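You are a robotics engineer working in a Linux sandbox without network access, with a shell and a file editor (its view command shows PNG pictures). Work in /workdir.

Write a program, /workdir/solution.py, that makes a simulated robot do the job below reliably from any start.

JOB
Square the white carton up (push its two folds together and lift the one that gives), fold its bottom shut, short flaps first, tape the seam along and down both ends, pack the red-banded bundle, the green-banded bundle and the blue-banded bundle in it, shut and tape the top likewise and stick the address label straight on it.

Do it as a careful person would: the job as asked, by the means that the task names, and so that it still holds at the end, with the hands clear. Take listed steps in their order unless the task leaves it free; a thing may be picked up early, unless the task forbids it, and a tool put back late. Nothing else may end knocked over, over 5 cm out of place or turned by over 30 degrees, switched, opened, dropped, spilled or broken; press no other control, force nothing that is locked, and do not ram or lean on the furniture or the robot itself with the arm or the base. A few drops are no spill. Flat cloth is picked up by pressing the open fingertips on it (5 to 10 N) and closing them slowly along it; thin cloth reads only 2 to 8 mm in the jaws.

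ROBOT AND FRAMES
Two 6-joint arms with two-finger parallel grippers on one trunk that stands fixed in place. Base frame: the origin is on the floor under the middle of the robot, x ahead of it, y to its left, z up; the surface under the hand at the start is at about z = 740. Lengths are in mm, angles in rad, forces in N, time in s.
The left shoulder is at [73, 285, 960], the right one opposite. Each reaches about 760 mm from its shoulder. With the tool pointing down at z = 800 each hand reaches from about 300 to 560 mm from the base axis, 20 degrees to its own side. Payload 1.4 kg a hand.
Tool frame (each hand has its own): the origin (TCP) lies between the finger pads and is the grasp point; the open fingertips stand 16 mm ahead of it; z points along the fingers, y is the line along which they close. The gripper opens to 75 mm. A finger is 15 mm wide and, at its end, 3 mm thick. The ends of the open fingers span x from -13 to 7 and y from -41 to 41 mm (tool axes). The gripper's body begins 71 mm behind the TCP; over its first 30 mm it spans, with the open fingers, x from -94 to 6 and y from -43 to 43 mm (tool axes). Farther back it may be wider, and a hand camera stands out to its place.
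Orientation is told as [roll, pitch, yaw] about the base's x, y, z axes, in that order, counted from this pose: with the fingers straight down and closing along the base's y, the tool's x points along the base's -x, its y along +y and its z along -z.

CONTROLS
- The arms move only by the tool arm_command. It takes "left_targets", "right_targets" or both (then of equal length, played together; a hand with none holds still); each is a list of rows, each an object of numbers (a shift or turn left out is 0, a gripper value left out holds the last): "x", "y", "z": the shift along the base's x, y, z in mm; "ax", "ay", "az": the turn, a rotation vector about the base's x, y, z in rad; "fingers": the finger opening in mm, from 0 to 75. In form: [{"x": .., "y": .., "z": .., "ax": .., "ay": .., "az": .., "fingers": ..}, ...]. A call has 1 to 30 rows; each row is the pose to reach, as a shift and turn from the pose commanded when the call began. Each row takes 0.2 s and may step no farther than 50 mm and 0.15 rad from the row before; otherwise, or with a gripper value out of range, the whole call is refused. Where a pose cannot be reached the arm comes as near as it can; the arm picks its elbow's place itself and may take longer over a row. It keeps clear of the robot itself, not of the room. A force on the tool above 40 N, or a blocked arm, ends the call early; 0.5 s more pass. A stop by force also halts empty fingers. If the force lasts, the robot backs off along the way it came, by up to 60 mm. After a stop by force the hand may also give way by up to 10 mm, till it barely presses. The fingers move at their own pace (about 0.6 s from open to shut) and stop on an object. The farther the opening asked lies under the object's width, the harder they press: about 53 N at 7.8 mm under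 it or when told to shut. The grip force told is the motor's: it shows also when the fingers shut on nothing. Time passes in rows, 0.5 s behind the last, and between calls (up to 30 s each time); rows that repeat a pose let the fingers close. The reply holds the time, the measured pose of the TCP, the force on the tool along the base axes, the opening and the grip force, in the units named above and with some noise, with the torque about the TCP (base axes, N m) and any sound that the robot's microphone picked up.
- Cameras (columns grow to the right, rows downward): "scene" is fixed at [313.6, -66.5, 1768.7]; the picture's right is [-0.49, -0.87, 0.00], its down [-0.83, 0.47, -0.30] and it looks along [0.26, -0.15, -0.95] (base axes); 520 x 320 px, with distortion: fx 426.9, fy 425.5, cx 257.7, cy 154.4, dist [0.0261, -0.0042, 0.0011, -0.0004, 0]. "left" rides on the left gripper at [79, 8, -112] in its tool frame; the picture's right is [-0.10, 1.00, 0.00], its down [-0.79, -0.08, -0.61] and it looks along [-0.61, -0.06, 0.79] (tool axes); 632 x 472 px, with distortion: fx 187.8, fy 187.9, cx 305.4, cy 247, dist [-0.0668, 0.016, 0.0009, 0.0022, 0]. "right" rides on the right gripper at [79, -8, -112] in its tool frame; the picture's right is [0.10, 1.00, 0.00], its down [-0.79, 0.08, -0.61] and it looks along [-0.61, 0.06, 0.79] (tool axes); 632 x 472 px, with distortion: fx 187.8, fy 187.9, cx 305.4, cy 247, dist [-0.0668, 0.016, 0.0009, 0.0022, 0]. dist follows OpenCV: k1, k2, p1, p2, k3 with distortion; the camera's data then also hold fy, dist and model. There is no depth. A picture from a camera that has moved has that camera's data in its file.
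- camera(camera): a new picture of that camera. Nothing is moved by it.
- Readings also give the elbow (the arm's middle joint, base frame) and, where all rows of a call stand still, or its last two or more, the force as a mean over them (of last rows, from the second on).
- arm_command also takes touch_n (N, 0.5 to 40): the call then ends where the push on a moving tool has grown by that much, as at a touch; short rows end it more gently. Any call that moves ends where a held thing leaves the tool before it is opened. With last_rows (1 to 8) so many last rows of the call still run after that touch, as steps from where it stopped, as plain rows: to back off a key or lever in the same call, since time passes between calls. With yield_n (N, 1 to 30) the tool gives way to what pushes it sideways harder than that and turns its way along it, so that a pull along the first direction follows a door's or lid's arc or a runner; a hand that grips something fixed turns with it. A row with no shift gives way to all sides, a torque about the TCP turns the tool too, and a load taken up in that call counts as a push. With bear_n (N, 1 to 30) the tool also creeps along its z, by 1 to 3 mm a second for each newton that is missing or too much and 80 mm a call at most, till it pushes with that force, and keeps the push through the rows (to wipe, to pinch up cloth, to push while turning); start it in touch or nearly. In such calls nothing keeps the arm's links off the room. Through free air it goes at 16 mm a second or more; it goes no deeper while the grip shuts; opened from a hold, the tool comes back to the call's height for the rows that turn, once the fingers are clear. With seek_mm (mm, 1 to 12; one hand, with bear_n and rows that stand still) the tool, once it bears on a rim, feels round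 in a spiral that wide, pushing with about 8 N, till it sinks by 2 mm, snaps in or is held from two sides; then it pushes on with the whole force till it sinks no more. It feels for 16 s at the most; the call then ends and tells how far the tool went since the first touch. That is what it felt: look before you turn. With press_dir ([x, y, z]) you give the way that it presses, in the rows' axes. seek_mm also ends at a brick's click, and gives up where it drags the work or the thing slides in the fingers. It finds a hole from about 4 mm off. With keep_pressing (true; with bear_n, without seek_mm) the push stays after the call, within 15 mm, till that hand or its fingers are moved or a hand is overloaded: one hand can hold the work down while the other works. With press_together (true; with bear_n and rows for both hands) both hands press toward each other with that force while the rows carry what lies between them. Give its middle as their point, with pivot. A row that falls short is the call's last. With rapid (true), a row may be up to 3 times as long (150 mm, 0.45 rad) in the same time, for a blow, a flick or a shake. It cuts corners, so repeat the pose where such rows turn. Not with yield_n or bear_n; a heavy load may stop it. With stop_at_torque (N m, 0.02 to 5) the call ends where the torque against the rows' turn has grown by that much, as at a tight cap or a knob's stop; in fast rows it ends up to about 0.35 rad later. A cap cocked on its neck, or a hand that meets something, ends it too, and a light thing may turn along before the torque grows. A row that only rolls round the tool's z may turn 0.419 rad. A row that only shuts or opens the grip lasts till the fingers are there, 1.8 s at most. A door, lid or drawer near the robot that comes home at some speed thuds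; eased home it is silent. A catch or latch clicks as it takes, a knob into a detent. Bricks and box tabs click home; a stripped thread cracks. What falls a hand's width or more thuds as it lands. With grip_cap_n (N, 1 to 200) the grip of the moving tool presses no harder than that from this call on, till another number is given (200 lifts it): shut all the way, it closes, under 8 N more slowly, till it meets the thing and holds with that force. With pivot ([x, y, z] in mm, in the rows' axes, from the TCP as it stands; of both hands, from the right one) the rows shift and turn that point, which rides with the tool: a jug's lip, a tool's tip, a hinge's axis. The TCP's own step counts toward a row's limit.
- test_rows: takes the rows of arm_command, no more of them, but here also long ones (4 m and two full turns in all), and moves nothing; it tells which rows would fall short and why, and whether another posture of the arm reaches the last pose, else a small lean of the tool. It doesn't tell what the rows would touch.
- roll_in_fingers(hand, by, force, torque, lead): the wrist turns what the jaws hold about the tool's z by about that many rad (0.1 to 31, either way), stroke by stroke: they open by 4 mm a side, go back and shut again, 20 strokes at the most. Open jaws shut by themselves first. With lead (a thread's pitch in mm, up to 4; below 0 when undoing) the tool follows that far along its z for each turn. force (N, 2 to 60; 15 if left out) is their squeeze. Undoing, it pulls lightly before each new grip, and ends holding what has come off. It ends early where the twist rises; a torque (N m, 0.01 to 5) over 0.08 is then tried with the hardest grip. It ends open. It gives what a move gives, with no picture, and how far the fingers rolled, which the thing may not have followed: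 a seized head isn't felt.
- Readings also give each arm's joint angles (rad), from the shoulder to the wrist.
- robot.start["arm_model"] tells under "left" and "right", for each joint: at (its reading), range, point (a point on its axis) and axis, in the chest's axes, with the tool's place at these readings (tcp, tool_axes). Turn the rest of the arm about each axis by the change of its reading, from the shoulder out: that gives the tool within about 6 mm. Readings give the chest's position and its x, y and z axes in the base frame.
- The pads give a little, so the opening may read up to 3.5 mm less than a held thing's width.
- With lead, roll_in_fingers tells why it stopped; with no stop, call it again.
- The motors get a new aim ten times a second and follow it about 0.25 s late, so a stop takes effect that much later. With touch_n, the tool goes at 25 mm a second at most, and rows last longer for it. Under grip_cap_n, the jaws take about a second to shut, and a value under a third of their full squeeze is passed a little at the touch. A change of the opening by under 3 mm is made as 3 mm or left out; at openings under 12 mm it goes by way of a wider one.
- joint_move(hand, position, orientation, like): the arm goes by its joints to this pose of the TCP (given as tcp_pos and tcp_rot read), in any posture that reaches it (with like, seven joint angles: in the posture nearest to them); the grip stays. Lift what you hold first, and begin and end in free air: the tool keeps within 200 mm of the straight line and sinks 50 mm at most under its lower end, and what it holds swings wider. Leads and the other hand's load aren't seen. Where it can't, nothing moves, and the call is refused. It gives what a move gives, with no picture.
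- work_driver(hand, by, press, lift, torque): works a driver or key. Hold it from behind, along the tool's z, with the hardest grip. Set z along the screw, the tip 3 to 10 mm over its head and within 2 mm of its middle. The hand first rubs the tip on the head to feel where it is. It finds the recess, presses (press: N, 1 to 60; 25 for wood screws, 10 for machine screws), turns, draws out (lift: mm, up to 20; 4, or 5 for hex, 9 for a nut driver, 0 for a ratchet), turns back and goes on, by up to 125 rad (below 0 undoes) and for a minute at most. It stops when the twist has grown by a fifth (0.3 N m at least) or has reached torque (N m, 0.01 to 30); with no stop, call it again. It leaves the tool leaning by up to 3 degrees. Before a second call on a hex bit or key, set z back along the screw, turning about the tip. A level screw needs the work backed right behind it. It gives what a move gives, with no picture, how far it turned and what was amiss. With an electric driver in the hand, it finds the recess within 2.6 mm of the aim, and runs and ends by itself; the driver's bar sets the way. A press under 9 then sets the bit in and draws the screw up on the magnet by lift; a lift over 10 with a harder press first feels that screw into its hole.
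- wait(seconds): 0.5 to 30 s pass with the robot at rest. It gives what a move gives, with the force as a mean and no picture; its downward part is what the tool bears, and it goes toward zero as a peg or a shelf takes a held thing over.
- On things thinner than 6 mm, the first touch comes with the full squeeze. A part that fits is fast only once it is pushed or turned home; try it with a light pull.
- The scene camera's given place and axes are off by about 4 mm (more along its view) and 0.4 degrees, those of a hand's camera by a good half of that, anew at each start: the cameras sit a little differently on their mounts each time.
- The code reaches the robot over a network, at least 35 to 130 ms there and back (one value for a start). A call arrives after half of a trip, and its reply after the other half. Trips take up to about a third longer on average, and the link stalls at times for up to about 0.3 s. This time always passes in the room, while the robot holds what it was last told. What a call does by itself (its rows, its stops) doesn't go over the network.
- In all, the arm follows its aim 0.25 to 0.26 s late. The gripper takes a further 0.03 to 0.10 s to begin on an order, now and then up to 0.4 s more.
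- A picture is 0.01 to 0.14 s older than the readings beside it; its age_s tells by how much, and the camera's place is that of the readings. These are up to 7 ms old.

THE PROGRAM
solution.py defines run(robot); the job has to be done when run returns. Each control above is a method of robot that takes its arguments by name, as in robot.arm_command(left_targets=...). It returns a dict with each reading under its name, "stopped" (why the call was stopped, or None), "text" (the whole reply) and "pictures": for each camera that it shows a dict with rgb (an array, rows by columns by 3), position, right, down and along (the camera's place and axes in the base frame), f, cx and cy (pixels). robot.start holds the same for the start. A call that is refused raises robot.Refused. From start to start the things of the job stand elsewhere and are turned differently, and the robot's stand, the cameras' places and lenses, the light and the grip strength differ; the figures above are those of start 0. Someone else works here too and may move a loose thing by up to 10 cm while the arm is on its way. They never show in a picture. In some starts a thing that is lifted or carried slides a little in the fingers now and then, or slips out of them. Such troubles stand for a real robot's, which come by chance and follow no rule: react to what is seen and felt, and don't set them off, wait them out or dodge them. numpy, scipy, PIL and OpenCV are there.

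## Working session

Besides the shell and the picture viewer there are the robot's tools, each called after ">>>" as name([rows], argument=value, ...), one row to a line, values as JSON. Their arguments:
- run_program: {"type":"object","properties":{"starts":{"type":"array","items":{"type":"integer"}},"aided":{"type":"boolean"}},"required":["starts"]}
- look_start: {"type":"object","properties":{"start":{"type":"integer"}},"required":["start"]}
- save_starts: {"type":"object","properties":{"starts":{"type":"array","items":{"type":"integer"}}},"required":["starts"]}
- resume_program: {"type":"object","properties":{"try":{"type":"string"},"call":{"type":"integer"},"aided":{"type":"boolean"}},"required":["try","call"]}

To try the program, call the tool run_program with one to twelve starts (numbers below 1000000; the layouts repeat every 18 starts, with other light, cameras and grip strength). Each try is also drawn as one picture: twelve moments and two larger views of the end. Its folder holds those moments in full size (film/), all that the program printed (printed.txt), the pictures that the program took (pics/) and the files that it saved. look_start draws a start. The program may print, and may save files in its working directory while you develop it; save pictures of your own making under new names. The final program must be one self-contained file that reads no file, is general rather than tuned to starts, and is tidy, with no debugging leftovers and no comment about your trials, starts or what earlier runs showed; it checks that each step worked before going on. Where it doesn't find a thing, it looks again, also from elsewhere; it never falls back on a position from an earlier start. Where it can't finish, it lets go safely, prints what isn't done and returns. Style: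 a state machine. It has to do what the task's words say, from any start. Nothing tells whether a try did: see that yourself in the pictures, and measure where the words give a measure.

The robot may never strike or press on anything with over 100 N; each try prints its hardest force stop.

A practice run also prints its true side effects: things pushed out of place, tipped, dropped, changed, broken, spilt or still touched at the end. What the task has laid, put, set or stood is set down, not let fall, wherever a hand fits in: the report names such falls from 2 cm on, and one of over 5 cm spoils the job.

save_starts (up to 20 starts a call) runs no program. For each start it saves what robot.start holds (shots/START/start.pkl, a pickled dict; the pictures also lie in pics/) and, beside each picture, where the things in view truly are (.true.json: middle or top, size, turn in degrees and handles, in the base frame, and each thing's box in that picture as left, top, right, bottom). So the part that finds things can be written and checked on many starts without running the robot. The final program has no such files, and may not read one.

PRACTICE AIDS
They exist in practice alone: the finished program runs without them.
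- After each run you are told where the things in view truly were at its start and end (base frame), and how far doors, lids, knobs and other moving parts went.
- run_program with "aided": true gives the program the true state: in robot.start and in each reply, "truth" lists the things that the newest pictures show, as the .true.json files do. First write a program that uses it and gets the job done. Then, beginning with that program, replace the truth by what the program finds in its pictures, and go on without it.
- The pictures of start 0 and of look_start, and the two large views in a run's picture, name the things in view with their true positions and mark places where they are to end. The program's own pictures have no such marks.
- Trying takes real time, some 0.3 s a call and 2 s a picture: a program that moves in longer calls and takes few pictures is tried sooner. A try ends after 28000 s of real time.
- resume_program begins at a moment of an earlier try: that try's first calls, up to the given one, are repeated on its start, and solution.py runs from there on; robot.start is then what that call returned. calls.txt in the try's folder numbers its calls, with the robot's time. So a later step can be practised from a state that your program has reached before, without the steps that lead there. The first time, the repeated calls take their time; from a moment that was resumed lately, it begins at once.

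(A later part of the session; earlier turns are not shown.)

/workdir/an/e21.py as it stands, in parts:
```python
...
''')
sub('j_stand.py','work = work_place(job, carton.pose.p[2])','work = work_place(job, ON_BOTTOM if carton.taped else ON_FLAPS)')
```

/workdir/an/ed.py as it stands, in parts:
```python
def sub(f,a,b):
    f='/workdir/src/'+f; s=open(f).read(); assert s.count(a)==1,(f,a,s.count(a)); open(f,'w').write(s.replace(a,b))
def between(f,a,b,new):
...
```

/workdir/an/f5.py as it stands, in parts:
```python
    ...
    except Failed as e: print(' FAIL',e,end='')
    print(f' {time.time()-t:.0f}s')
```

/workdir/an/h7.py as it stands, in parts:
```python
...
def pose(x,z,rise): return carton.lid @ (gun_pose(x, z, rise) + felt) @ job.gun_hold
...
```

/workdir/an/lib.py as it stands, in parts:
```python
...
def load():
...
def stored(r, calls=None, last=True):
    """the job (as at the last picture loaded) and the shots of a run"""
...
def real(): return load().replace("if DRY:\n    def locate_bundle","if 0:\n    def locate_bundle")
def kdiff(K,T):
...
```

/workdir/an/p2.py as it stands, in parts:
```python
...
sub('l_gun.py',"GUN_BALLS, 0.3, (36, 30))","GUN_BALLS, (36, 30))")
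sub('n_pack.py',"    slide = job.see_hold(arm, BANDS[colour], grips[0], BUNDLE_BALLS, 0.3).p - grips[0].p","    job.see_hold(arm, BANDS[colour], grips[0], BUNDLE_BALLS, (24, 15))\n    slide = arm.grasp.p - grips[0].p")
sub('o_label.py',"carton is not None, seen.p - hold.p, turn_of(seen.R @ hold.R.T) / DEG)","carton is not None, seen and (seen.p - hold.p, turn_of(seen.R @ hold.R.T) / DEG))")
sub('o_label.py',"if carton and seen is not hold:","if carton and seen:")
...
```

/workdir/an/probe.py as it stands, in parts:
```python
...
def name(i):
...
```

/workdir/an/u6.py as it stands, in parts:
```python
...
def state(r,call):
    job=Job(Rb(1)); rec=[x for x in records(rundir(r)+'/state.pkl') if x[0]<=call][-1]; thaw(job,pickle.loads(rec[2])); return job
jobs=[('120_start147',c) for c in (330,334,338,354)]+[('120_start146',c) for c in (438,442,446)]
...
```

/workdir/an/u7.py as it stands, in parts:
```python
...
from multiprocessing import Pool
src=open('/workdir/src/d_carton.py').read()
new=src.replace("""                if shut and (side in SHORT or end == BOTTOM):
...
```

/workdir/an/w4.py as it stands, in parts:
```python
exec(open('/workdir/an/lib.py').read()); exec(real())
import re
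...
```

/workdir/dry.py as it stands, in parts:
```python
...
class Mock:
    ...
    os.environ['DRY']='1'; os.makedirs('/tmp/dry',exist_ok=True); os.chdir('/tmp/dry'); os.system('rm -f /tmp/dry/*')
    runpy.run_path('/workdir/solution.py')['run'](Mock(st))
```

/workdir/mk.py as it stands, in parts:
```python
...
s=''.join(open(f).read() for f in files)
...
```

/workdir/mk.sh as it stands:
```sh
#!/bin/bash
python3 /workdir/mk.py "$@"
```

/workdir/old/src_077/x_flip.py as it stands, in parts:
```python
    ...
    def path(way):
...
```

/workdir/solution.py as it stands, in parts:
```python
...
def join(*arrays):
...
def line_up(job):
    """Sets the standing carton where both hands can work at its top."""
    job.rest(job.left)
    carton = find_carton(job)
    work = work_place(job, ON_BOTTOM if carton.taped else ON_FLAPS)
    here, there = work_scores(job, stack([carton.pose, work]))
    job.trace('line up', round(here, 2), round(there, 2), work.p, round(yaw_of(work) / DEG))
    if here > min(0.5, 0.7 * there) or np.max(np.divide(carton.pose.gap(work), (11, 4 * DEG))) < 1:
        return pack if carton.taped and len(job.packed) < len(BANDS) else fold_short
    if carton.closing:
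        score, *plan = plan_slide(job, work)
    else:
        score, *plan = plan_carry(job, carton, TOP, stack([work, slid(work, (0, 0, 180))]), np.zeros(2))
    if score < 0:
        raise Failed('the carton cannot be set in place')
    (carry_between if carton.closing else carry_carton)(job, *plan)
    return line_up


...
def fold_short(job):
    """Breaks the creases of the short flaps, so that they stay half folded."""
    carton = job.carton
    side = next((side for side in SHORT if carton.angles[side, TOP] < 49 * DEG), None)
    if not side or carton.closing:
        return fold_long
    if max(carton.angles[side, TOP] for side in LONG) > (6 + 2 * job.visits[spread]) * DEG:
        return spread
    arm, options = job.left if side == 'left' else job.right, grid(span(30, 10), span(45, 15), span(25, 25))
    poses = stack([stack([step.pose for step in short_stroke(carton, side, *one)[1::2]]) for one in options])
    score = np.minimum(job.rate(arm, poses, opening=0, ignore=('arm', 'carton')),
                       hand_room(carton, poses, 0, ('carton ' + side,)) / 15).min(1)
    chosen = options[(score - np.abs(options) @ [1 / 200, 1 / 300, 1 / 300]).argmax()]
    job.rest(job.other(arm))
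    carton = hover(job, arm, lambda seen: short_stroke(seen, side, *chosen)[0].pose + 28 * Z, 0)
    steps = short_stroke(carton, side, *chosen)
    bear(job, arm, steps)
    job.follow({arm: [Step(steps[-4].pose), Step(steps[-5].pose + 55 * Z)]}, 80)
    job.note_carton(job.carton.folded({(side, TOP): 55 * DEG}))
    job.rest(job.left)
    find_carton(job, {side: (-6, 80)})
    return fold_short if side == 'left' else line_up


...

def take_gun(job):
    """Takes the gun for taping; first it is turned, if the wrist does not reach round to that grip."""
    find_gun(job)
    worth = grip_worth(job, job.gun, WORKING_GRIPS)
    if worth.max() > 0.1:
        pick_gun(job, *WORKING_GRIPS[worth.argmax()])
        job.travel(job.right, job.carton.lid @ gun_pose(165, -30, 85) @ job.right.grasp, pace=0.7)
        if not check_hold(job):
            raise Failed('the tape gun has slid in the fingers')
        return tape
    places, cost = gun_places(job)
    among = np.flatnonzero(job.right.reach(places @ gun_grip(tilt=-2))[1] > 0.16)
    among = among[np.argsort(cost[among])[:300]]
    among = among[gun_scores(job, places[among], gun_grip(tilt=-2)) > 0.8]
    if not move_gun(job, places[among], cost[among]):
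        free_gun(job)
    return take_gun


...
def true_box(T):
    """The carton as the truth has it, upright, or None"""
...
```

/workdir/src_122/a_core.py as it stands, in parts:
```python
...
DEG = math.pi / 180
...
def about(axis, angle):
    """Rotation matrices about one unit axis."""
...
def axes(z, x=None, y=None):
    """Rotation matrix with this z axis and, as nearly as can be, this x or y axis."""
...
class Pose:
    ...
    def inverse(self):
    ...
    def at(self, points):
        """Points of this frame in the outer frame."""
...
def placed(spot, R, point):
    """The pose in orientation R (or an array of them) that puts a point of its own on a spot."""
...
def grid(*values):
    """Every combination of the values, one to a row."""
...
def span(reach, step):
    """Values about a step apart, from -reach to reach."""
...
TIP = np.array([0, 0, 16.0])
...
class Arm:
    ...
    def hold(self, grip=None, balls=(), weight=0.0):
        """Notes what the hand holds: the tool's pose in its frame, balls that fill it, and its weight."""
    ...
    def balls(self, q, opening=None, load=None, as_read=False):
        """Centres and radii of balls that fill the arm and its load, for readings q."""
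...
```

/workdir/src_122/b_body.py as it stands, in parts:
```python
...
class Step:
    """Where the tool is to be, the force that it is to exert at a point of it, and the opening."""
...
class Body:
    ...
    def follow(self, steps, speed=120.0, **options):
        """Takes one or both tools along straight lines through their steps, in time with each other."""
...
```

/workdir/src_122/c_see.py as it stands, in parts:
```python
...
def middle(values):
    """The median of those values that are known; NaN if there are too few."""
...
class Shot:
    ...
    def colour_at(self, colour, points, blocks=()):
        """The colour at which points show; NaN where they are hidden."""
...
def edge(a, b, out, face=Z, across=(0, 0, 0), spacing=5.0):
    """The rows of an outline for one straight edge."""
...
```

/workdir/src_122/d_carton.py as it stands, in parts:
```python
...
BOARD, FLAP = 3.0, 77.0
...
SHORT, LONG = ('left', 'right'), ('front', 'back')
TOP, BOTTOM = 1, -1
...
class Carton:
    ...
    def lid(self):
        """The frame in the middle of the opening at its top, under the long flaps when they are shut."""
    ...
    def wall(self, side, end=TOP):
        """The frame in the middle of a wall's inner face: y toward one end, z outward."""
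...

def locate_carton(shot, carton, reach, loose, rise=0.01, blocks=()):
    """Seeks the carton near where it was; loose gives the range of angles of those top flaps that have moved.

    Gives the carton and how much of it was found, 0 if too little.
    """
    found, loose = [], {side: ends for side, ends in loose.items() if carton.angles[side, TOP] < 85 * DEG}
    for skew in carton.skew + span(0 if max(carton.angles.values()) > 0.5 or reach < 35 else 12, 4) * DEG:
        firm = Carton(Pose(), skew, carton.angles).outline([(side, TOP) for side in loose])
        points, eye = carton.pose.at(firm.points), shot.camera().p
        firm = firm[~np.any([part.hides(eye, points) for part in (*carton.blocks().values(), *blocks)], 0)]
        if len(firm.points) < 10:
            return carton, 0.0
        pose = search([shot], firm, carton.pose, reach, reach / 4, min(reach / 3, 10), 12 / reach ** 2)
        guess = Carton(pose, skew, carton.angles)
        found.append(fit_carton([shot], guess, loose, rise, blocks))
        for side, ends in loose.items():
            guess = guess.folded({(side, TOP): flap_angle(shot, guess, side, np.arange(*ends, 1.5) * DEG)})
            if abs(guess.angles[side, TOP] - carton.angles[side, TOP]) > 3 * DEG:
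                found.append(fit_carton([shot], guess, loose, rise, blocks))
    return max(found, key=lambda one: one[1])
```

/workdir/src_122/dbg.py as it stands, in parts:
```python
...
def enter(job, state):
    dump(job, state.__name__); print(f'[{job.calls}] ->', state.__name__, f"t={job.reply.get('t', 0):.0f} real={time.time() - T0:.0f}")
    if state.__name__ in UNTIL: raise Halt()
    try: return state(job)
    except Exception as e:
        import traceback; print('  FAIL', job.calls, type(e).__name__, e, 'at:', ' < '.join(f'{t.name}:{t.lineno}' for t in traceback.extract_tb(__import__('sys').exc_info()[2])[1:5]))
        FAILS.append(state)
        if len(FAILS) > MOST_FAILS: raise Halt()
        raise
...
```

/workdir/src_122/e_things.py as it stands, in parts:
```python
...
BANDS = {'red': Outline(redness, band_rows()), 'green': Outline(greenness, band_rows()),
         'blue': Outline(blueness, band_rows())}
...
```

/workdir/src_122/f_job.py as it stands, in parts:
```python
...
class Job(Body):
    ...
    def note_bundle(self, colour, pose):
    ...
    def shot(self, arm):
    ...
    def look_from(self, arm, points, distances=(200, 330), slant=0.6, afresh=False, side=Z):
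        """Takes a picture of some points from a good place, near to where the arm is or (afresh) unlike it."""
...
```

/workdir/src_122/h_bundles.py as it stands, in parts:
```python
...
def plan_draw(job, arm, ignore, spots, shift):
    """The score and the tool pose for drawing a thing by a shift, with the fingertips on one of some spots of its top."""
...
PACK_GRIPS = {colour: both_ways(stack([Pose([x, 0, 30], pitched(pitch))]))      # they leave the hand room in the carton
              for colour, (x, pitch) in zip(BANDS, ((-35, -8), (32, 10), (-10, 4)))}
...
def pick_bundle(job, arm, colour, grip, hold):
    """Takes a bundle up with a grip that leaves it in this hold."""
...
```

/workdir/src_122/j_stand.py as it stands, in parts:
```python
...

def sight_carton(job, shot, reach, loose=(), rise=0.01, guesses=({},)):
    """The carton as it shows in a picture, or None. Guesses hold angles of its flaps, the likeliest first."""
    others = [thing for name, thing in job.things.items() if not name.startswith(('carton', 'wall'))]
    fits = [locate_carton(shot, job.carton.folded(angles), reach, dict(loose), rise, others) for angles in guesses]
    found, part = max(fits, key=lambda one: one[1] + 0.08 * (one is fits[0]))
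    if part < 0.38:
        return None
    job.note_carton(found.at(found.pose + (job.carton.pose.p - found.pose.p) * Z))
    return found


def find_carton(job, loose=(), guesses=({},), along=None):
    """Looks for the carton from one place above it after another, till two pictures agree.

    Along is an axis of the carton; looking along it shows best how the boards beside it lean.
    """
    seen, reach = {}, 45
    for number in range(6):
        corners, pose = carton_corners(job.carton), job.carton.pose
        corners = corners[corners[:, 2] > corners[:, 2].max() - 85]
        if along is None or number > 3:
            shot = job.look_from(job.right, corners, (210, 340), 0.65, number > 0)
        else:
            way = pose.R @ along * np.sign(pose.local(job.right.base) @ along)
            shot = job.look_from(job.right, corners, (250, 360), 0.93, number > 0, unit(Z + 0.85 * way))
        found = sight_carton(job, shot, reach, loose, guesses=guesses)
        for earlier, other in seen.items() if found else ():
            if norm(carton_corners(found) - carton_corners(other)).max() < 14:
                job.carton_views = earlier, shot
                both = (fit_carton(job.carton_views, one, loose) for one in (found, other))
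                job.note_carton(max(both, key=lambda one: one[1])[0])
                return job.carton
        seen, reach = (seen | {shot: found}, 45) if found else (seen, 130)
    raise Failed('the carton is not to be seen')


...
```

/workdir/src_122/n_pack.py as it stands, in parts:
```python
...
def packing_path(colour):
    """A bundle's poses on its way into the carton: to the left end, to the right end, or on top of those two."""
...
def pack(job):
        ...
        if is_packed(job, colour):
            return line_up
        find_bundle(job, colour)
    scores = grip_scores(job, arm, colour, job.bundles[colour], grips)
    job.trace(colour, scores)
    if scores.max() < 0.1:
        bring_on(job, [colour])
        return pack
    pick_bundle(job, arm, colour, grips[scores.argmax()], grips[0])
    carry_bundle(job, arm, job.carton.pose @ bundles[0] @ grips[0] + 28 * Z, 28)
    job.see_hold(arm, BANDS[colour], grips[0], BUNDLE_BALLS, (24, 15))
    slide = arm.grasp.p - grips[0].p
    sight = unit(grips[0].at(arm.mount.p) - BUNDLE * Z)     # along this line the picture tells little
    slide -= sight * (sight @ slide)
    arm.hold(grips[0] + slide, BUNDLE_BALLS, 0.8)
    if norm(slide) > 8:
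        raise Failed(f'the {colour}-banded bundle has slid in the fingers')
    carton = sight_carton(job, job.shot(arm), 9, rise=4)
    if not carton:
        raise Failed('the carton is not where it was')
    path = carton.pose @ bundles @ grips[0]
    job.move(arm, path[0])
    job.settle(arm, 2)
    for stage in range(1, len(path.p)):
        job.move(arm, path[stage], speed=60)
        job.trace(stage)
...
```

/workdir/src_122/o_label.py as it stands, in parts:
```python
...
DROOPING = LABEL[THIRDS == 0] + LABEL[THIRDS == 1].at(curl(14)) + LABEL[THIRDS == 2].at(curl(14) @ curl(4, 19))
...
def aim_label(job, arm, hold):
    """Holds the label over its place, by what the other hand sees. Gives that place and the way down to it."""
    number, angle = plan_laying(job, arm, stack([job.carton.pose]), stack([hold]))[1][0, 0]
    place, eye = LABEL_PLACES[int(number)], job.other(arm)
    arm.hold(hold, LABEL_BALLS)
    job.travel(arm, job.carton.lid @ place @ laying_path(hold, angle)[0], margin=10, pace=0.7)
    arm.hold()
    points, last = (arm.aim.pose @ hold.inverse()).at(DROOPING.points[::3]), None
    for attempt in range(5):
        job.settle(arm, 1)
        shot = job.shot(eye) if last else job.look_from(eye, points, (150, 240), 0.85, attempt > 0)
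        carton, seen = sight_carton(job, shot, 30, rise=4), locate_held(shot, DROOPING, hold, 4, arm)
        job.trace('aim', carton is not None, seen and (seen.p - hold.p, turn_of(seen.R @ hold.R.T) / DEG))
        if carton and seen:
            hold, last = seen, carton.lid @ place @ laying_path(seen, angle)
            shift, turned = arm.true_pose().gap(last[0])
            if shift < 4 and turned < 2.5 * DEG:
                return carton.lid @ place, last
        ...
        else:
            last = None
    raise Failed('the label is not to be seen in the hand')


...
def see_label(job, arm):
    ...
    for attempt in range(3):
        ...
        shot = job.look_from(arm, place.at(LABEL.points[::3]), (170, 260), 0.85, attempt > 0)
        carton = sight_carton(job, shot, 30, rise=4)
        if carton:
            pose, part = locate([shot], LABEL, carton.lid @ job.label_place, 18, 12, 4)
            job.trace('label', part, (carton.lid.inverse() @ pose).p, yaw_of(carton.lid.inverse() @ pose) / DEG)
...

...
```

```bash
cd /workdir; cat an/ed.py; python3 - <<'EOF'
import sys; sys.path.insert(0,'an')
def sub(f,a,b):
    p='/workdir/src/'+f; s=open(p).read(); assert s.count(a)==1,(f,a,s.count(a)); open(p,'w').write(s.replace(a,b))
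sub('d_carton.py','''def locate_carton(shot, carton, reach,''','''def off_its_lid(shot, carton, blocks):
    """Whether half of a shut carton, as it has been found, shows the table: the tape was taken for its edge."""
    halves = [middle(shot.colour_at(whiteness, carton.lid.at(grid(span(90, 15), [y], [BOARD])), blocks)) for y in (-52, 52)]
    return min(carton.angles[side, TOP] for side in LONG) > 85 * DEG and np.min(halves) < 0.56 * np.max(halves)


def locate_carton(shot, carton, reach,''')
sub('d_carton.py','''    return max(found, key=lambda one: one[1])
''','''    carton, part = max(found, key=lambda one: one[1])
    return carton, 0.0 if off_its_lid(shot, carton, blocks) else part
''')
sub('j_stand.py','''def sight_carton(job, shot, reach, loose=(), rise=0.01, guesses=({},)):
    """The carton as it shows in a picture, or None. Guesses hold angles of its flaps, the likeliest first."""
''','''def sight_carton(job, shot, reach, loose=(), rise=0.01, guesses=({},), shifts=()):
    """The carton as it shows in a picture, or None.

    Guesses hold angles of its flaps, the likeliest first. Shifts are tried if it does not show well where it was.
    """
''')
sub('j_stand.py','''    found, part = max(fits, key=lambda one: one[1] + 0.08 * (one is fits[0]))
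''','''    found, part = max(fits, key=lambda one: one[1] + 0.08 * (one is fits[0]))
    shifted = [locate_carton(shot, job.carton.at(job.carton.pose + by), reach, {}, rise, others) for by in shifts if part < 0.5]
    found, part = max([(found, part), *shifted], key=lambda one: one[1] + 0.22 * (one[0] is found))
''')
sub('j_stand.py','''            shot = job.look_from(job.right, corners, (210, 340), 0.65, number > 0)
''','''            shot = job.look_from(job.right, corners, (210, 340) if reach < 100 else (290, 400), 0.65, number > 0)
''')
sub('n_pack.py','''    pick_bundle(job, arm, colour, grips[scores.argmax()], grips[0])
''','''    job.note_bundle(colour, job.bundles[colour] @ grips[scores.argmax()] @ grips[0].inverse())
    pick_bundle(job, arm, colour, grips[0], grips[0])
''')
sub('n_pack.py','''sight_carton(job, job.shot(arm), 9, rise=4)''','''sight_carton(job, job.shot(arm), 9, rise=4, shifts=grid(span(30, 15), span(45, 15), [0]))''')
sub('o_label.py','''sight_carton(job, shot, 30, rise=4), locate_held''','''sight_carton(job, shot, 120 if lost else 30, rise=4), locate_held''')
sub('o_label.py','''    points, last = (arm.aim.pose @ hold.inverse()).at(DROOPING.points[::3]), None
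''','''    points, last, lost = (arm.aim.pose @ hold.inverse()).at(DROOPING.points[::3]), None, False
''')
sub('o_label.py','''        else:
            last = None
''','''        else:
            last, lost = None, attempt > 0 and not carton
''')
sub('o_label.py','''        carton = sight_carton(job, shot, 30, rise=4)
        if carton:
            pose, part''','''        carton = sight_carton(job, shot, 120 if attempt > 1 else 30, rise=4)
        if carton:
            pose, part''')
EOF
grep -n "def __getitem__" -A4 src/a_core.py; grep -n "def __bool__" -A3 src/a_core.py; cat src/g_survey.py src/i_open.py
```

```text
def sub(f,a,b):
    f='/workdir/src/'+f; s=open(f).read(); assert s.count(a)==1,(f,a,s.count(a)); open(f,'w').write(s.replace(a,b))
def between(f,a,b,new):
    f='/workdir/src/'+f; s=open(f).read(); i=s.index(a); j=s.index(b,i) if b else len(s); open(f,'w').write(s[:i]+new+s[j:])
80:    def __getitem__(self, index):
81-        return Pose(self.p[index], self.R[index])
82-
83-    def inverse(self):
84-        back = np.swapaxes(self.R, -1, -2)


# ---------------------------------------------------------------- getting to know the place

def overview(job):
    """Pictures of the whole table from high above."""
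    arm, shots = job.right, []
    for heading, roll in ((0.55, 1.2), (1.0, 0), (0.15, -1.6), (-0.4, -1.2), (-1.0, -1.7), (-1.0, 1.2)):
        job.travel(arm, arm.tool([heading, -0.1, 1.45, 1.5, math.pi / 2, roll]))
        shots.append(job.shot(arm))
    return shots


def find_flat(shots):
    """The flat carton's pose and the sightings of it, in pictures that are not yet calibrated."""
    guesses = [search([shot], FLAT, flat_pose(350, -250, 0), (240, 300), 90, 20) for shot in shots]
    guesses += [slid(guess, (0, 0, 180)) for guess in guesses]
    seen = [list(filter(None, (sighting(shot, FLAT.at(guess)) for shot in shots))) for guess in guesses]
    return max(zip(guesses, seen), key=lambda pair: sum(len(one[1]) for one in pair[1]))


def find_table(shots, things):
    """The frame in the table's front left corner, x along its front, given places of things that lie on it."""
    changes = grid(np.arange(-560, -30, 6), [0], span(24, 1.5))
    poses = flat_pose(*things.mean(0)[:2], 0) @ Pose(R=about(Z, (changes[:, 2] - 135) * DEG)) @ Pose(changes * X)
    poses = poses[poses.inverse().at(things)[..., 0].min(-1) > 15]
    side = poses[support(shots, TABLE_SIDE, poses, 7).argmax()]
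    x = fit(shots, lambda x: TABLE_SIDE.at(side.nudged([x[0], 0, 0, 0, 0, x[1]])), (8, 2))[0]
    side = side.nudged([x[0], 0, 0, 0, 0, x[1]])
    depths = side.local(things)[:, 1].min() + np.arange(-260, -18, 3.0)
    points = side.at(grid(depths, np.arange(20, 900, 10), [0])[:, [1, 0, 2]])
    total, count = 0, 0
    for shot in shots:
        white, warm = (shot.colour_at(colour, points).reshape(len(depths), -1, 8) for colour in (whiteness, warmth))
        step = sum(np.abs((values[4:] - values[:-4]).mean(-1)) for values in (np.log(white + 0.1), warm))
        usual = middle(white[warm > 0.3])
        wood = ((warm[4:] > 0.3) & (white[:-4] < 1.25 * usual + 0.6)).all(-1) & np.isfinite(step)
        total, count = total + np.where(wood, np.minimum(step, 0.2), 0).sum(-1), count + wood.sum(-1)
    return side @ Pose(depths[2 + (total / (count + 15)).argmax()] * Y)


def feeder_part(shots, label):
    """How much of the feeder's dark foot shows where it would, behind a label that lies so."""
    points = label.at(grid(span(50, 10), (50, 65, 78), [-50]))
    return sum(((shot.colour_at(warmth, points) < 0.1) & (shot.colour_at(whiteness, points) < 0.9)).sum()
               for shot in shots)


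def locate_label(shots, pose, reach):
    """The pose of the label on its feeder, or None."""
    pose, part = locate(shots, LABEL, pose, reach, 90, 9)
    return max((pose, slid(pose, (0, 0, 180))), key=lambda one: feeder_part(shots, one)) if part > 0.4 else None


def place_things(job, shots):
    """Finds the things on the table in pictures, and notes them as obstacles. Gives the names of those not found."""
    missing = []
    for colour in BANDS:
        pose = locate_bundle(shots, colour, flat_pose(500, -50, 0), (300, 400))
        job.note_bundle(colour, pose) if pose else missing.append(f'the {colour}-banded bundle')
    pose = locate_label(shots, flat_pose(640, -50, 0, LABEL_HEIGHT), (260, 360))
    job.note_label(pose) if pose else missing.append('the label')
    pose, part = locate(shots, GUN, flat_pose(200, -550, 0, GUN_HEIGHT), (260, 240), 180, 12)
    job.note_gun(pose) if part > 0.4 else missing.append('the tape gun')
    pose, part = locate(shots, LEAFLET, flat_pose(520, -380, -125 * DEG), (260, 340), 60, 18)
    if part > 0.4:
        job.things['leaflet'] = block(pose @ LEAN, (-215, 0, -30), (215, 312, 4))
    job.table = find_table(shots, np.array([pose.p for pose in (job.flat, *job.bundles.values())]))
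    job.things['wall'] = block(job.table, (-200, -2000, -800), (0, 2000, 2000))
    return missing


def varied_views(job, arm, count):
    """Tool poses that show the flat carton from postures as unlike as can be, in a short order."""
    poses, _, part = job.viewpoints(arm, job.flat.at(FLAT.points[::8]), (200, 430), 0.45)
    q = arm.reach(poses)[0]
    q = q[(job.clearance(arm, q) > 45) & (part > min(0.6, 0.8 * part.max()))]
    chosen, order = [arm.q], [arm.q]
    while len(chosen) <= min(count, len(q)):
        chosen.append(q[np.min([norm((q - one) * [1.5, 1.5, 1.5, 1, 1, 0.6]) for one in chosen], 0).argmax()])
    chosen.pop(0)
    while chosen:
        order.append(chosen.pop(int(np.argmin([np.abs(one - order[-1]).max() for one in chosen]))))
    return [arm.true_pose(one) for one in order[1:]]


def study_arm(job, arm, sightings):
    """Learns an arm's errors by looking at the flat carton from many sides. Gives the pictures."""
    shots = []
    for pose in varied_views(job, arm, 10):
        job.travel(arm, pose, margin=30)
        shots.append(job.shot(arm))
        seen = sighting(shots[-1], FLAT.at(job.flat))
        if seen:
            sightings.append(seen)
            job.flat = calibrate(sightings, FLAT, job.flat)[0]
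    return shots


def survey(job):
    """Finds the things, and learns from the flat carton how far the arms are off their readings."""
    job.rest(job.left)
    job.shot(job.left)
    shots = overview(job)
    guess, sightings = find_flat(shots)
    if len(sightings) < 2:
        raise Failed('the flat carton is not in sight')
    job.flat = calibrate(sightings, FLAT, guess)[0]
    job.note_flat(job.flat)
    place_things(job, shots)
    for arm in (job.right, job.left):
        study_arm(job, arm, sightings)
        job.rest(arm)
    if len(sightings) < 12:
        raise Failed('the flat carton was not seen often enough')
    missing = place_things(job, overview(job))
    if missing:
        raise Failed('not found: ' + ', '.join(missing))
    return shelve


# ---------------------------------------------------------------- squaring the carton up

FINGER_EDGE, ONE_EDGE = np.array([[7.0, 0, 16], [7, -33.5, 16]])
FLAT_RIM = np.vstack([grid(span(185, 37), (-127, 127), [6]), grid((-185, 185), span(127, 42), [6])])
FLAT_GRIPS = stack([placed(spot, about(Z, roll * DEG) @ R, TIP) for spot in grid((0, -50, 50), (0, -50, 50), [11])
                    for roll in (0, 90, 180, 270) for R in pitched([0, -20, 20])])
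STOP_LEANS = (0, 0.1, 0.2, 0.3)
OPENED = Pose([-66, 0, 77], about(X, -math.pi / 2))     # the squared carton, in the flat one's frame


def fold_stop(lean, opened=0):
    """The shut left fingers against the left fold, in the flat carton's frame, with the walls opened by degrees."""
    return placed([-187.6, 0, 1.3 + 7 * lean], about(Y, -0.2 * opened * DEG) @ axes([0.466, lean, -1], y=-X), TIP)


def fold_lifter(opened=2):
    """The open right fingers at the right fold, which swings up on an arc.

    Toward square, one tip goes on pushing while the other steps over the fold, to bear on the wall that lies on top.
    """
    spot = [35.1 + 150 * math.cos(opened * DEG), ONE_EDGE[1], 3.2 + 150 * math.sin(opened * DEG)]
    lift, swing, slant = (np.interp(opened, (50, 65, 85, 95), values)
                          for values in ((0, 14, 15, 9), (0, 0, 35, 35), (0.675, 0.675, 0.35, 0.2)))
    return placed(spot, about(Z, swing * DEG) @ about(X, lift * DEG) @ axes([-slant, 0, -1], x=-X), ONE_EDGE)


def squeeze_scores(job, flats):
    """Scores an array of poses of the flat carton for being squared up there, for each lean of the left hand."""
    options = dict(touching=True, ignore=('arm', 'carton'))
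    right = np.min([job.rate(job.right, flats @ fold_lifter(angle) + 12 * Z, -force * flats.R[:, :, 0], opening=64,
                             **options) for angle, force in ((2, 18), (65, 4), (95, 0), (138, 0))], 0)
    left = [np.min([job.rate(job.left, flats @ (fold_stop(lean, angle) + (-back, 0, 12)), opening=0, **options)
                    for angle, back in ((0, 0), (95, 10))], 0) - lean for lean in STOP_LEANS]
    lying = job.table_room(flats.at(grid((-185, -75, 35), (-130, 130), (40, 100))), ('carton', 'wall'), overhang=110)
    return np.minimum(left, np.minimum(right, lying / 30))


def find_flat_again(job, arm=None, reach=130):
    """Looks for the flat carton, from where a hand stands or else from above."""
    shot = job.shot(arm) if arm else job.look_from(job.right, job.flat.at(FLAT_RIM), (260, 400), 0.75)
    pose, part = locate([shot], FLAT, job.flat, reach, reach / 3, 10 if reach > 50 else 4)
    if part < 0.5 and not arm:
        pose, part = locate(overview(job), FLAT, job.flat, 200, 60, 14)
    if part < 0.4:
        raise Failed('the flat carton is not to be seen')
    job.note_flat(pose)
    return pose


def opening_scores(job, flats):
    """Scores an array of poses of the flat carton for being squared up there and, less strictly, stood up."""
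    score = np.minimum(squeeze_scores(job, flats).max(0), job.table_room(flats.at(FLAT_RIM), ('carton',), 110) / 25)
    grips = pinches(Carton(Pose()), BOTTOM)
    grips = grips[(grips.p[:, 0] < -100) & (np.abs(grips.p[:, 1]) < 15) & (grips.R[:, 1, 2] > 0.6) & (grips.R[:, 2, 0] > 0)]
    opened = (flats[score > 0] @ OPENED)[:, None]
    ease = np.minimum(*(job.rate(job.right, opened @ tools, opening=24, touching=True, ignore=('arm', 'carton'))
                        for tools in (grips, drawn_off(grips))))
    score[score > 0] *= 0.45 + np.clip(ease.max(1), 0, 0.55)
    return score


def plan_drag(job, goal):
    """The score of drawing the flat carton to a goal, and the tool's way; it turns only as it slides some way."""
    flat, options = job.flat, []
    swing = wrap(yaw_of(goal) - yaw_of(flat)) / DEG
    goal = slid(goal, (0, 0, 0.1 * swing + np.clip(swing, -3, 3)))
    detour = min(math.sqrt(max((3 * swing) ** 2 - flat.gap(goal)[0] ** 2, 0)) / 2, 70)
    for way in about(Z, np.arange(0, 360, 45 if detour else 360) * DEG) @ X:
        corners = stack([flat, flat.toward(goal, 0.5) + detour * way, goal])
        swept = stack([corners[k].toward(corners[k + 1], part) for k in (0, 1) for part in (0, 0.5, 1)])
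        grips = job.rate(job.right, swept[:, None] @ FLAT_GRIPS + 12 * Z, touching=True, ignore=('carton',)).min(0)
        room = job.table_room(swept[1:].at(FLAT_RIM), ('carton',), 150).min() + 10
        grip = (grips - norm(FLAT_GRIPS.p[:, :2]) / 150 - 2 * FLAT_GRIPS.R[:, 2, 2]).argmax()
        options.append((min(grips[grip], room / 25) - 0.3 * abs(way @ unit(goal.p - flat.p + 1e-6)) * (detour > 0),
                        corners @ FLAT_GRIPS[grip]))
    return max(options, key=lambda option: option[0])


def choose_drag(job):
    """The flat carton's goal and the tool's way there; None if it lies well enough."""
    xs, ys, yaws = range(290, 471, 12), range(-340, -87, 12), range(-116, -79, 4)
    goals = slid(Pose(TABLE * Z), grid(xs, ys, yaws))
    exact = np.clip(opening_scores(job, goals), -0.1, 1)
    score = uniform_filter(exact.reshape(len(xs), len(ys), -1), 3, mode='constant').ravel()
    now = opening_scores(job, stack([job.flat]))[0]
    job.trace('flat', job.flat.p, round(yaw_of(job.flat) / DEG), round(now, 2), round(score.max(), 2))
    if now > (0.75 - 0.04 * job.visits[place_flat]) * exact[score.argmax()] > 0:
        return None
    for number in np.argsort(norm(goals.p - job.flat.p) / 1000 - score / max(score.max(), 0.05))[:30]:
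        ease, way = plan_drag(job, goals[number])
        if ease > 0.1:
            return goals[number], way
    if now < 0.1:
        raise Failed('there is no room to square the carton up')
    return None


def place_flat(job):
    """Draws the flat carton to where both hands can get at its folds."""
    job.rest(job.left)
    find_flat_again(job)
    plan = choose_drag(job)
    if not plan:
        return square_up
    job.travel(job.right, plan[1][0] + 30 * Z, 75)
    drag(job, job.right, list(plan[1]), 9)
    job.note_flat(plan[0])
    return place_flat


def square_up(job):
    """Pushes the folds together, lifts the right one, and bends the walls on past square so that they stay."""
    left, right, flat = job.left, job.right, job.flat
    lean = STOP_LEANS[squeeze_scores(job, stack([flat])).argmax()]
    job.travel(right, flat @ (fold_lifter() + (12, 0, 25)), 64)
    job.travel(left, flat @ (fold_stop(lean) + (-8, 0, 20)), 0)
    for arm in job.arms:
        job.settle(arm, 2)
    frames = {arm: find_flat_again(job, arm, 20) for arm in job.arms}
    along = flat.R[:, 0]
    stop, lifter = frames[left] @ fold_stop(lean), frames[right] @ fold_lifter()
    job.follow({left: [Step(stop + (-4 * along - 3 * Z))], right: [Step(lifter + (4 * along - 3 * Z))]}, 40)
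    for force, down, up in ((0, 3, 0), (3, 3, 0), (6, 3, 0), (12, 3, 0), (18, 3, 0), (18, 0, 4), (18, 0, 12), (18, 0, 24)):
        job.follow({left: [Step(stop, force * along - 3 * Z)],
                    right: [Step(lifter + up * Z, -force * along - down * Z, point=FINGER_EDGE)]}, 30)
        job.trace(force, up)
        if abs(norm(left.true_pose().p - right.true_pose().p) - norm(stop.p - lifter.p)) > 20:
            raise Failed('a hand has slipped off its fold')
        if 0 < force < 18:
            stop, lifter = Pose(left.true_pose().p, stop.R), Pose(right.true_pose().p, lifter.R)
    frames = {left: stop @ fold_stop(lean).inverse(), right: lifter @ fold_lifter().inverse()}

    def lifting(angle, force, down):
        way = flat.R @ unit([220 + 150 * math.cos(angle * DEG), 0, 150 * math.sin(angle * DEG)])
        point = FINGER_EDGE if angle < 60 else ONE_EDGE
        return {left: [Step(frames[left] @ fold_stop(lean, angle), force * way * [1, 1, 0] - 3 * Z)],
                right: [Step(frames[right] @ fold_lifter(angle), -force * way - down * Z, point=point)]}

    for stage in ((25, 10, 0), (35, 6, 0), (50, 4, 0), (65, 4, 0), (85, 3, 2), (95, 1, 6)):
        job.follow(lifting(*stage), 40)
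        job.trace(*stage)
    job.forget('carton')
    job.note_carton(Carton(flat @ OPENED, 5 * DEG))
    job.move(left, left.true_pose() + -18 * along + 18 * Z)
    job.rest(left)
    for angle, down in ((105, 6), (115, 5.5), (127, 4.5), (138, 4), (138, 4), (125, 2), (108, 1), (95, 0)):
        job.move(right, frames[right] @ fold_lifter(angle), push=-down * Z, speed=50)
        job.trace(angle, down)
    job.shift(right, 35 * Z + 20 * along, speed=50)
    return stand_up
```

```bash
cd /workdir; cat > an/w5.py <<'EOF'
exec(open('/workdir/an/lib.py').read()); exec(real())
for a,reach,kw in (('122_start192:743',130,{}),('122_start192:746',45,{}),('122_start192:763',45,{}),('122_start192:765',130,{}),('122_start192:720',45,{}),('122_start188:516',9,dict(rise=4, shifts=grid(span(30, 15), span(45, 15), [0]))),('122_start184:417',9,dict(rise=4, shifts=grid(span(30, 15), span(45, 15), [0]))),('122_start194:495',9,dict(rise=4, shifts=grid(span(30, 15), span(45, 15), [0]))),('122_start186:511',9,dict(rise=4, shifts=grid(span(30, 15), span(45, 15), [0])))):
    r,c=a.split(':'); job,(s,)=stored(r,[int(c)]); T=true_box(s.truth); t=time.time()
    F=sight_carton(job,s,reach,**kw); print(a,F and kdiff(F,T),round(time.time()-t,1))
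EOF
python3 an/w5.py; ./mk.sh final; wc solution.py; grep -n "trace\|DRY\|print(" solution.py; awk 'length>125' solution.py | wc -l; python3 -m pyflakes solution.py 2>&1 | head; cat > an/lint.py <<'EOF'
import ast,re,builtins
src=open('/workdir/solution.py').read(); t=ast.parse(src)
names=re.findall(r'[A-Za-z_]\w*',re.sub(r'""".*?"""|#[^\n]*','',src,flags=re.S))
from collections import Counter
C=Counter(names)
for n in ast.walk(t):
    if isinstance(n,(ast.FunctionDef,ast.ClassDef)) and C[n.name]<2 and not n.name.startswith('__'): print('unused def',n.name)
    if isinstance(n,ast.FunctionDef):
        st={x.id for x in ast.walk(n) if isinstance(x,ast.Name) and isinstance(x.ctx,ast.Store)}|{a.arg for a in n.args.args}
        ld={x.id for x in ast.walk(n) if isinstance(x,ast.Name) and isinstance(x.ctx,ast.Load)}
        for v in st-ld-{'_','self'}: print('unused in',n.name,v)
top={x.id for s in t.body if isinstance(s,ast.Assign) for x in ast.walk(s) if isinstance(x,ast.Name) and isinstance(x.ctx,ast.Store)}
for v in top:
    if C[v]<2: print('unused const',v)
al={a.asname or a.name for s in t.body if isinstance(s,(ast.Import,ast.ImportFrom)) for a in s.names}
for v in al:
    if C[v]<2: print('unused import',v)
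known=al|top|set(dir(builtins))|{n.name for n in ast.walk(t) if isinstance(n,(ast.FunctionDef,ast.ClassDef))}
for n in t.body:
    loc={x.id for x in ast.walk(n) if isinstance(x,ast.Name) and isinstance(x.ctx,ast.Store)}|{x.arg for x in ast.walk(n) if isinstance(x,ast.arg)}|{x.name for x in ast.walk(n) if isinstance(x,ast.ExceptHandler)}
    for x in ast.walk(n):
        if isinstance(x,ast.Name) and isinstance(x.ctx,ast.Load) and x.id not in known|loc: print('undefined',x.id,x.lineno)
EOF
python3 an/lint.py; head -30 solution.py
```

```text
122_start192:743 None 0.5
122_start192:746 None 0.3
122_start192:763 None 0.3
122_start192:765 (-10 -5 2 y-0.4 s-1 0 0 -0 0) 0.5
122_start192:720 (-9 -5 2 y-0.2 s-0 0 0 -0 0) 0.3
122_start188:516 (1 -10 3 y-0.8 s-0 1 4 0 3) 8.9
122_start184:417 (-3 -44 3 y0.0 s0 2 0 -1 3) 9.2
122_start194:495 (1 5 2 y0.1 s1 3 2 -2 4) 8.9
122_start186:511 (2 2 3 y-0.1 s-0 2 3 -1 5) 9.0
  3228  20981 161246 solution.py
803:    def trace(self, outline, camera):
814:        at, normal = self.trace(outline, camera)
3132:        print('The label is stuck on, but it does not lie straight on the lid.')
3193:    print('Not done: ' + ', '.join(undone) if undone else 'The carton is packed, taped and labelled.')
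3214:            print(f'{state.__name__}: {reason}')
4
python3.13: No module named pyflakes
import math
from collections import Counter
from contextlib import suppress
from functools import lru_cache
from itertools import product

import cv2
import numpy as np
from scipy.ndimage import map_coordinates, uniform_filter
from scipy.spatial.transform import Rotation

X, Y, Z = np.eye(3)
TABLE = 740.0
DEG = math.pi / 180


class Failed(Exception):
    """A step could not be done."""


class Stopped(Failed):
    """The robot has ended a move early."""


# ---------------------------------------------------------------- geometry

def norm(v):
    return np.linalg.norm(v, axis=-1)
```

```bash
cd /workdir; python3 - <<'EOF'
exec(open('an/ed.py').read())
sub('n_pack.py','''    carton = sight_carton(job, job.shot(arm), 9, rise=4, shifts=grid(span(30, 15), span(45, 15), [0]))
''','''    shifts = grid(span(15, 15), span(30, 15), [0]) if job.packed else ()    # the first bundle hides too much for that
    carton = sight_carton(job, job.shot(arm), 9, rise=4, shifts=shifts)
''')
EOF
./mk.sh final; awk 'length>124 {print FILENAME":"NR": "$0}' src/[a-w]_*.py | grep -v "trace("; grep -n "#" solution.py | grep -v "# ------" | cut -c1-170 | sed 's/.*#/#/' | head -70
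```

```text
src/j_stand.py:1926:     shifted = [locate_carton(shot, job.carton.at(job.carton.pose + by), reach, {}, rise, others) for by in shifts if part < 0.5]
src/j_stand.py:2069:         options.append([(score[k], poses[:, k], arm.balls(arm.reach(poses[::2, k])[0], 0)) for k in np.argsort(-score)[:12]])
src/k_shut.py:2143:                 (104, -21, 18, 7)]                                      # the flap's angle, the heel's slope and overlap, the force
src/l_gun.py:2454:         ease, tool = plan_draw(job, job.right, ('arm', 'gun'), pose.at(grid(span(16, 16), span(16, 16), [27])), shifts[number])
src/l_tape.py:2570:         tasks.append((job.right, [packing_path(colour)[k] @ PACK_GRIPS[colour][0] for colour in BANDS for k in (0, -1)], 60))
src/m_flip.py:2830:         grips = placed(wall.at([0, 8, 12]), wall.R @ about(Z, tilts) @ about(X, leans) @ axes(-Y, y=X) @ about(Z, spins), TIP)
src/m_flip.py:2866:     for axis, tilt in product((X, Y), (-13, -7, 7, 13)) if score < 1 and not job.seams else ():     # it may stand on a thing
src/o_label.py:3168:         job.follow({arm: [Step(pose + 25 * Z), Step(pose), *[Step(pose, -10 * Z)] * 3, Step(pose), Step(pose + 25 * Z)]}, 80)
# N m per rad, of the joint servos
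# rad per N m, unseen by the encoders
# an arm farther off its command counts as blocked
# balls in the upper arm, the forearm and the wrist
# joint zeros (deg), base shift (mm), camera mount (mm, deg)
# room that the fingers need not keep at work
# rows would end as blocked
# a stop ends the other hand's push too
# about the angle squared
# inner half sizes; x along the seam, z toward the top flaps
# the height of its middle as it stands
# -y is its free end
# the leaflet's sheet, from the middle of its lower edge
# they leave the hand room in the carton
# where the table comes nearest to the shelf
# the blue one's grip is at ease only there
# the squared carton, in the flat one's frame
# the ridge behind the shut fingers
# where a flap rests that has been shut
# on the broad back of an open finger
# the flap's angle, the heel's slope and overlap, the force
# the flap's angle, the paddle's roll, the force
# keeps the upper finger off the right hand's camera
# as when a crease gives suddenly
# to the roll
# the hub is then seen edge on, which tells only how the gun lies sideways
# the roller's x and z, and the handle's rise
# farther to the right, the forearms meet as the left end is taped
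# it may stand on a thing
# in the carton's frame, x to its left
# x, z and roll, from the top
# along this line the picture tells little
# the first bundle hides too much for that
# on the lid
# the other hand is to press just ahead of these fingers
# other states are tried again
```

```bash
cd /workdir; python3 - <<'EOF'
exec(open('an/ed.py').read())
sub('j_stand.py','''    shifted = [locate_carton(shot, job.carton.at(job.carton.pose + by), reach, {}, rise, others) for by in shifts if part < 0.5]
''','''    shifted = [locate_carton(shot, job.carton.at(job.carton.pose + by), reach, {}, rise, others)
               for by in shifts if part < 0.5]
''')
sub('j_stand.py','''        options.append([(score[k], poses[:, k], arm.balls(arm.reach(poses[::2, k])[0], 0)) for k in np.argsort(-score)[:12]])
''','''        options.append([(score[k], poses[:, k], arm.balls(arm.reach(poses[::2, k])[0], 0))
                        for k in np.argsort(-score)[:12]])
''')
sub('k_shut.py','''(104, -21, 18, 7)]                                      # the flap's''','''(104, -21, 18, 7)]      # the flap's''')
sub('l_gun.py','''        ease, tool = plan_draw(job, job.right, ('arm', 'gun'), pose.at(grid(span(16, 16), span(16, 16), [27])), shifts[number])
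''','''        spots = pose.at(grid(span(16, 16), span(16, 16), [27]))
        ease, tool = plan_draw(job, job.right, ('arm', 'gun'), spots, shifts[number])
''')
sub('l_tape.py','''        tasks.append((job.right, [packing_path(colour)[k] @ PACK_GRIPS[colour][0] for colour in BANDS for k in (0, -1)], 60))
''','''        packing = [packing_path(colour)[k] @ PACK_GRIPS[colour][0] for colour in BANDS for k in (0, -1)]
        tasks.append((job.right, packing, 60))
''')
sub('m_flip.py','''        grips = placed(wall.at([0, 8, 12]), wall.R @ about(Z, tilts) @ about(X, leans) @ axes(-Y, y=X) @ about(Z, spins), TIP)
''','''        turns = about(Z, tilts) @ about(X, leans) @ axes(-Y, y=X) @ about(Z, spins)
        grips = placed(wall.at([0, 8, 12]), wall.R @ turns, TIP)
''')
sub('m_flip.py','''if score < 1 and not job.seams else ():     # it may stand on a thing
''','''if score < 1 and not job.seams else ():  # it may stand on a thing
''')
sub('o_label.py','''        job.follow({arm: [Step(pose + 25 * Z), Step(pose), *[Step(pose, -10 * Z)] * 3, Step(pose), Step(pose + 25 * Z)]}, 80)
''','''        above = Step(pose + 25 * Z)
        job.follow({arm: [above, Step(pose), *[Step(pose, -10 * Z)] * 3, Step(pose), above]}, 80)
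''')
EOF
grep -n "spots" src/l_gun.py | head; grep -n "packing\b" src/l_tape.py; cat dry.py; time ./go.sh e4.py 118_start141 69 4; ./mk.sh final; python3 an/lint.py
```

```text
133:        spots = pose.at(grid(span(16, 16), span(16, 16), [27]))
134:        ease, tool = plan_draw(job, job.right, ('arm', 'gun'), spots, shifts[number])
39:        packing = [packing_path(colour)[k] @ PACK_GRIPS[colour][0] for colour in BANDS for k in (0, -1)]
40:        tasks.append((job.right, packing, 60))
"""dry.py RUN CALL | shots/N : runs solution.py on an ideal kinematic robot, to catch slips in the code"""
import inspect,sys,glob,pickle,os,runpy,numpy as np
from scipy.spatial.transform import Rotation as Rot
def log(d):
    out=[]; f=open(d+'/log.pkl','rb')
    while True:
        try: out.append(pickle.load(f))
        except EOFError: return out
U=np.diag([-1.,1,-1])
class Mock:
    class Refused(Exception): pass
    def __init__(s,start):
        s.start=start; s.r=dict(start); s.r['stopped']=None; s.r['text']=''; s.pics=pickle.load(open('/workdir/shots/1/start.pkl','rb'))
        s.P={h:(np.array(start[h+'_tcp_pos'],float),Rot.from_euler('xyz',start[h+'_tcp_rot']).as_matrix()@U) for h in('left','right')}
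    def arm_command(s,left_targets=None,right_targets=None,**kw):
        for h,T in(('left',left_targets),('right',right_targets)):
            if not T: continue
            assert len(T)<=30; p0,R0=s.P[h]; pl,Rl=p0,R0
            for t in T:
                p=p0+[t.get(k,0) for k in 'xyz']; R=Rot.from_rotvec([t.get(k,0) for k in('ax','ay','az')]).as_matrix()@R0
                assert np.linalg.norm(p-pl)<=50 and Rot.from_matrix(R@Rl.T).magnitude()<=.15,('step',np.linalg.norm(p-pl),Rot.from_matrix(R@Rl.T).magnitude()); pl,Rl=p,R
                if 'fingers' in t:
                    names=' '.join(f.function for f in inspect.stack(0)); w=0
                    if ' grip ' in names: w=54.5 if 'bundle' in names else 21.7 if 'gun' in names else 0.3 if 'label' in names else 2.5
                    s.r[h+'_opening']=max(t['fingers'],w)
            s.P[h]=(p,R); s.r[h+'_tcp_pos']=list(p); s.r[h+'_tcp_rot']=list(Rot.from_matrix(R@U).as_euler('xyz'))
        return dict(s.r)
    def joint_move(s,hand,position,orientation,like):
        s.P[hand]=(np.array(position),Rot.from_euler('xyz',orientation).as_matrix()@U); s.r[hand+'_tcp_pos']=position; s.r[hand+'_tcp_rot']=orientation; return dict(s.r)
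    def wait(s,seconds): return dict(s.r)
    def test_rows(s,**k): return dict(text='')
    def camera(s,camera):
        pic=dict(s.pics['pictures'][camera])
        if camera!='scene':
            p0=np.array(s.pics[camera+'_tcp_pos']); R0=Rot.from_euler('xyz',s.pics[camera+'_tcp_rot']).as_matrix()@U; p,R=s.P[camera]
            pic['position']=p+R@R0.T@(pic['position']-p0)
            for k in('right','down','along'): pic[k]=R@R0.T@pic[k]
        return {**s.r,'pictures':{camera:pic}}
if __name__=='__main__':
    a=sys.argv[1]
    if a.startswith('shots'):
        import json
        st=pickle.load(open(a+'/start.pkl','rb')); st['truth']=[t for f in glob.glob(a+'/pics/*.true.json') for t in json.load(open(f))['things']]
    else:
        d=sorted(glob.glob(f'/workdir/runs/{a}'+('' if '_' in a else '*')))[-1]; L=log(d); import re; m=re.findall(r'^BASE = (\d+)',open(d+'/solution.py').read(),re.M); n=int(sys.argv[2])-(int(m[-1]) if m else 0); st={}; T={}
        for l in L[:n+1]:
            st.update(l); T={k:v for k,v in T.items() if 'white carton' not in k or not l.get('truth')}; T.update({t['name']:t for t in l.get('truth') or []})
        st={k:v for k,v in st.items() if 'out of reach' not in k and k not in ('sound',)}; st['truth']=list(T.values())
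    os.environ['DRY']='1'; os.makedirs('/tmp/dry',exist_ok=True); os.chdir('/tmp/dry'); os.system('rm -f /tmp/dry/*')
    runpy.run_path('/workdir/solution.py')['run'](Mock(st))
state of call (68, 'shelve')
   locate 614 1.00 (-235 -128 -47.0) z32
   [614] label 1.0 [  0. -31.   3.] -90.0 | [ 293. -336.  747.] yaw -135 [ 0. -1.  0.] th 2 L0 R0 F0 B0 | l0,0,0 r0,0,0
The carton is packed, taped and labelled.
end 617
real	1m18.351s
user	1m24.409s
sys	0m2.021s
```

```bash
cd /workdir; rm -rf src_123; cp -r src src_123; cat > an/inject.py <<'EOF'
"""inject.py RUN: from each state of a run, fails at a trace point on the ideal robot and follows the recovery"""
import sys,os,glob,pickle,io,contextlib,traceback,time
sys.path.insert(0,'/workdir'); import dry
os.environ['DRY']='1'; os.makedirs('/tmp/inj',exist_ok=True); os.chdir('/tmp/inj')
S='/workdir/src_123'; src=''.join(open(f).read() for f in sorted(glob.glob(S+'/[a-w]_*.py'))+[S+'/dbg.py',S+'/e4.py'])
G={}; exec(compile(src,'sol','exec'),G); G['keep']=lambda *a:None
d='/workdir/runs/'+sys.argv[1]; L=dry.log(d); states=[]; f=open(d+'/state.pkl','rb')
while True:
    try: states.append(pickle.load(f))
    except EOFError: break
Job,Body,Failed,Halt=G['Job'],G['Body'],G['Failed'],G['Halt']; flags=[]
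def watch(name):
    f=getattr(Body,name)
    def g(self,arm,pose,*a,**k):
        r=arm.reach(pose)[1]
        if r<-0.12: flags.append(f'{name} {arm.name[0]} {r:.2f} in '+'<'.join(t.name for t in traceback.extract_stack()[-2:-6:-1]))
        return f(self,arm,pose,*a,**k)
    setattr(Body,name,g)
watch('travel'); watch('move')
play=Body.play; enter=G['enter']; C={}
def play_(self,*a,**k):
    r=play(self,*a,**k); C['n']+=1
    if C['n']==C['at']: C['hit']='<'.join(t.name for t in traceback.extract_stack()[-2:-7:-1]); raise Failed('injected')
    return r
Body.play=play_
def enter_(job,state):
    C['seen'].append(state.__name__)
    if len(C['seen'])>C['depth']: raise Halt()
    try: return state(job)
    except Exception as e:
        if 'injected' not in str(e): flags.append(f'{state.__name__}: {type(e).__name__} {e} '+('' if isinstance(e,Failed) else '<'.join(f'{t.name}:{t.lineno}' for t in traceback.extract_tb(e.__traceback__)[-3:])))
        raise
G['enter']=enter_
def trial(call,tag,blob,at,depth):
    st={}
    for l in L[:call+1]: st.update(l)
    st={k:v for k,v in st.items() if 'out of reach' not in k and k not in('sound','heard')}
    C.update(n=0,at=at,seen=[],depth=depth,hit=None); flags.clear(); G['FAILS'].clear()
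    with contextlib.redirect_stdout(io.StringIO()):
        job=Job(dry.Mock(st)); G['thaw'](job,pickle.loads(blob)); job.robot.P={a.name:(a.sent.p,a.sent.R) for a in job.arms}; job.visits=G['Counter']()
        try: G['work'](job,G[tag])
        except Halt: pass
        except Exception as e: flags.append('CRASH '+repr(e))
    return C['n']
count={}
for call,tag,blob in states:
    count[tag]=count.get(tag,0)+1
    if tag in('end','survey') or count[tag]>(3 if tag=='pack' else 2 if tag in('fold_short','fold_long','tape','take_gun') else 1): continue
    n=trial(call,tag,blob,-1,1)
    for at in sorted({max(1,round(n*p)) for p in (0.35,0.6,0.85)}) if n else ():
        t=time.time(); trial(call,tag,blob,at,3); print(call,tag,f'{at}/{n}',C['hit'],'=>',*C['seen'][1:],f'{time.time()-t:.0f}s',flush=True)
        for x in dict.fromkeys(flags): print('     !',x,flush=True)
EOF
(nice -n 19 timeout 2400 python3 an/inject.py 122_start197 > /tmp/inj.txt 2>&1 &); (sleep 400; ps aux --sort=-%cpu | head -8 | cut -c1-150 > /tmp/ps.txt) > /dev/null 2>&1 &
sleep 25; cat /tmp/inj.txt; ./mk.sh final; tail -5 solution.py; md5sum solution.py; cp solution.py final_123.py
```

```text
68 shelve 4/11 grip<pick_bundle<move_bundle<to_shelf<bring_on => shelve shelve shelve 2s
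68 shelve 7/11 run_along<travel<g<carry_bundle<lay_bundle => shelve shelve shelve 3s
68 shelve 9/11 follow<move<g<lay_bundle<move_bundle => shelve shelve shelve 3s
    report(job)


def run(robot):
    work(Job(robot), survey)
8977e06bbda6c16b5f680f2d257eef29  solution.py
```

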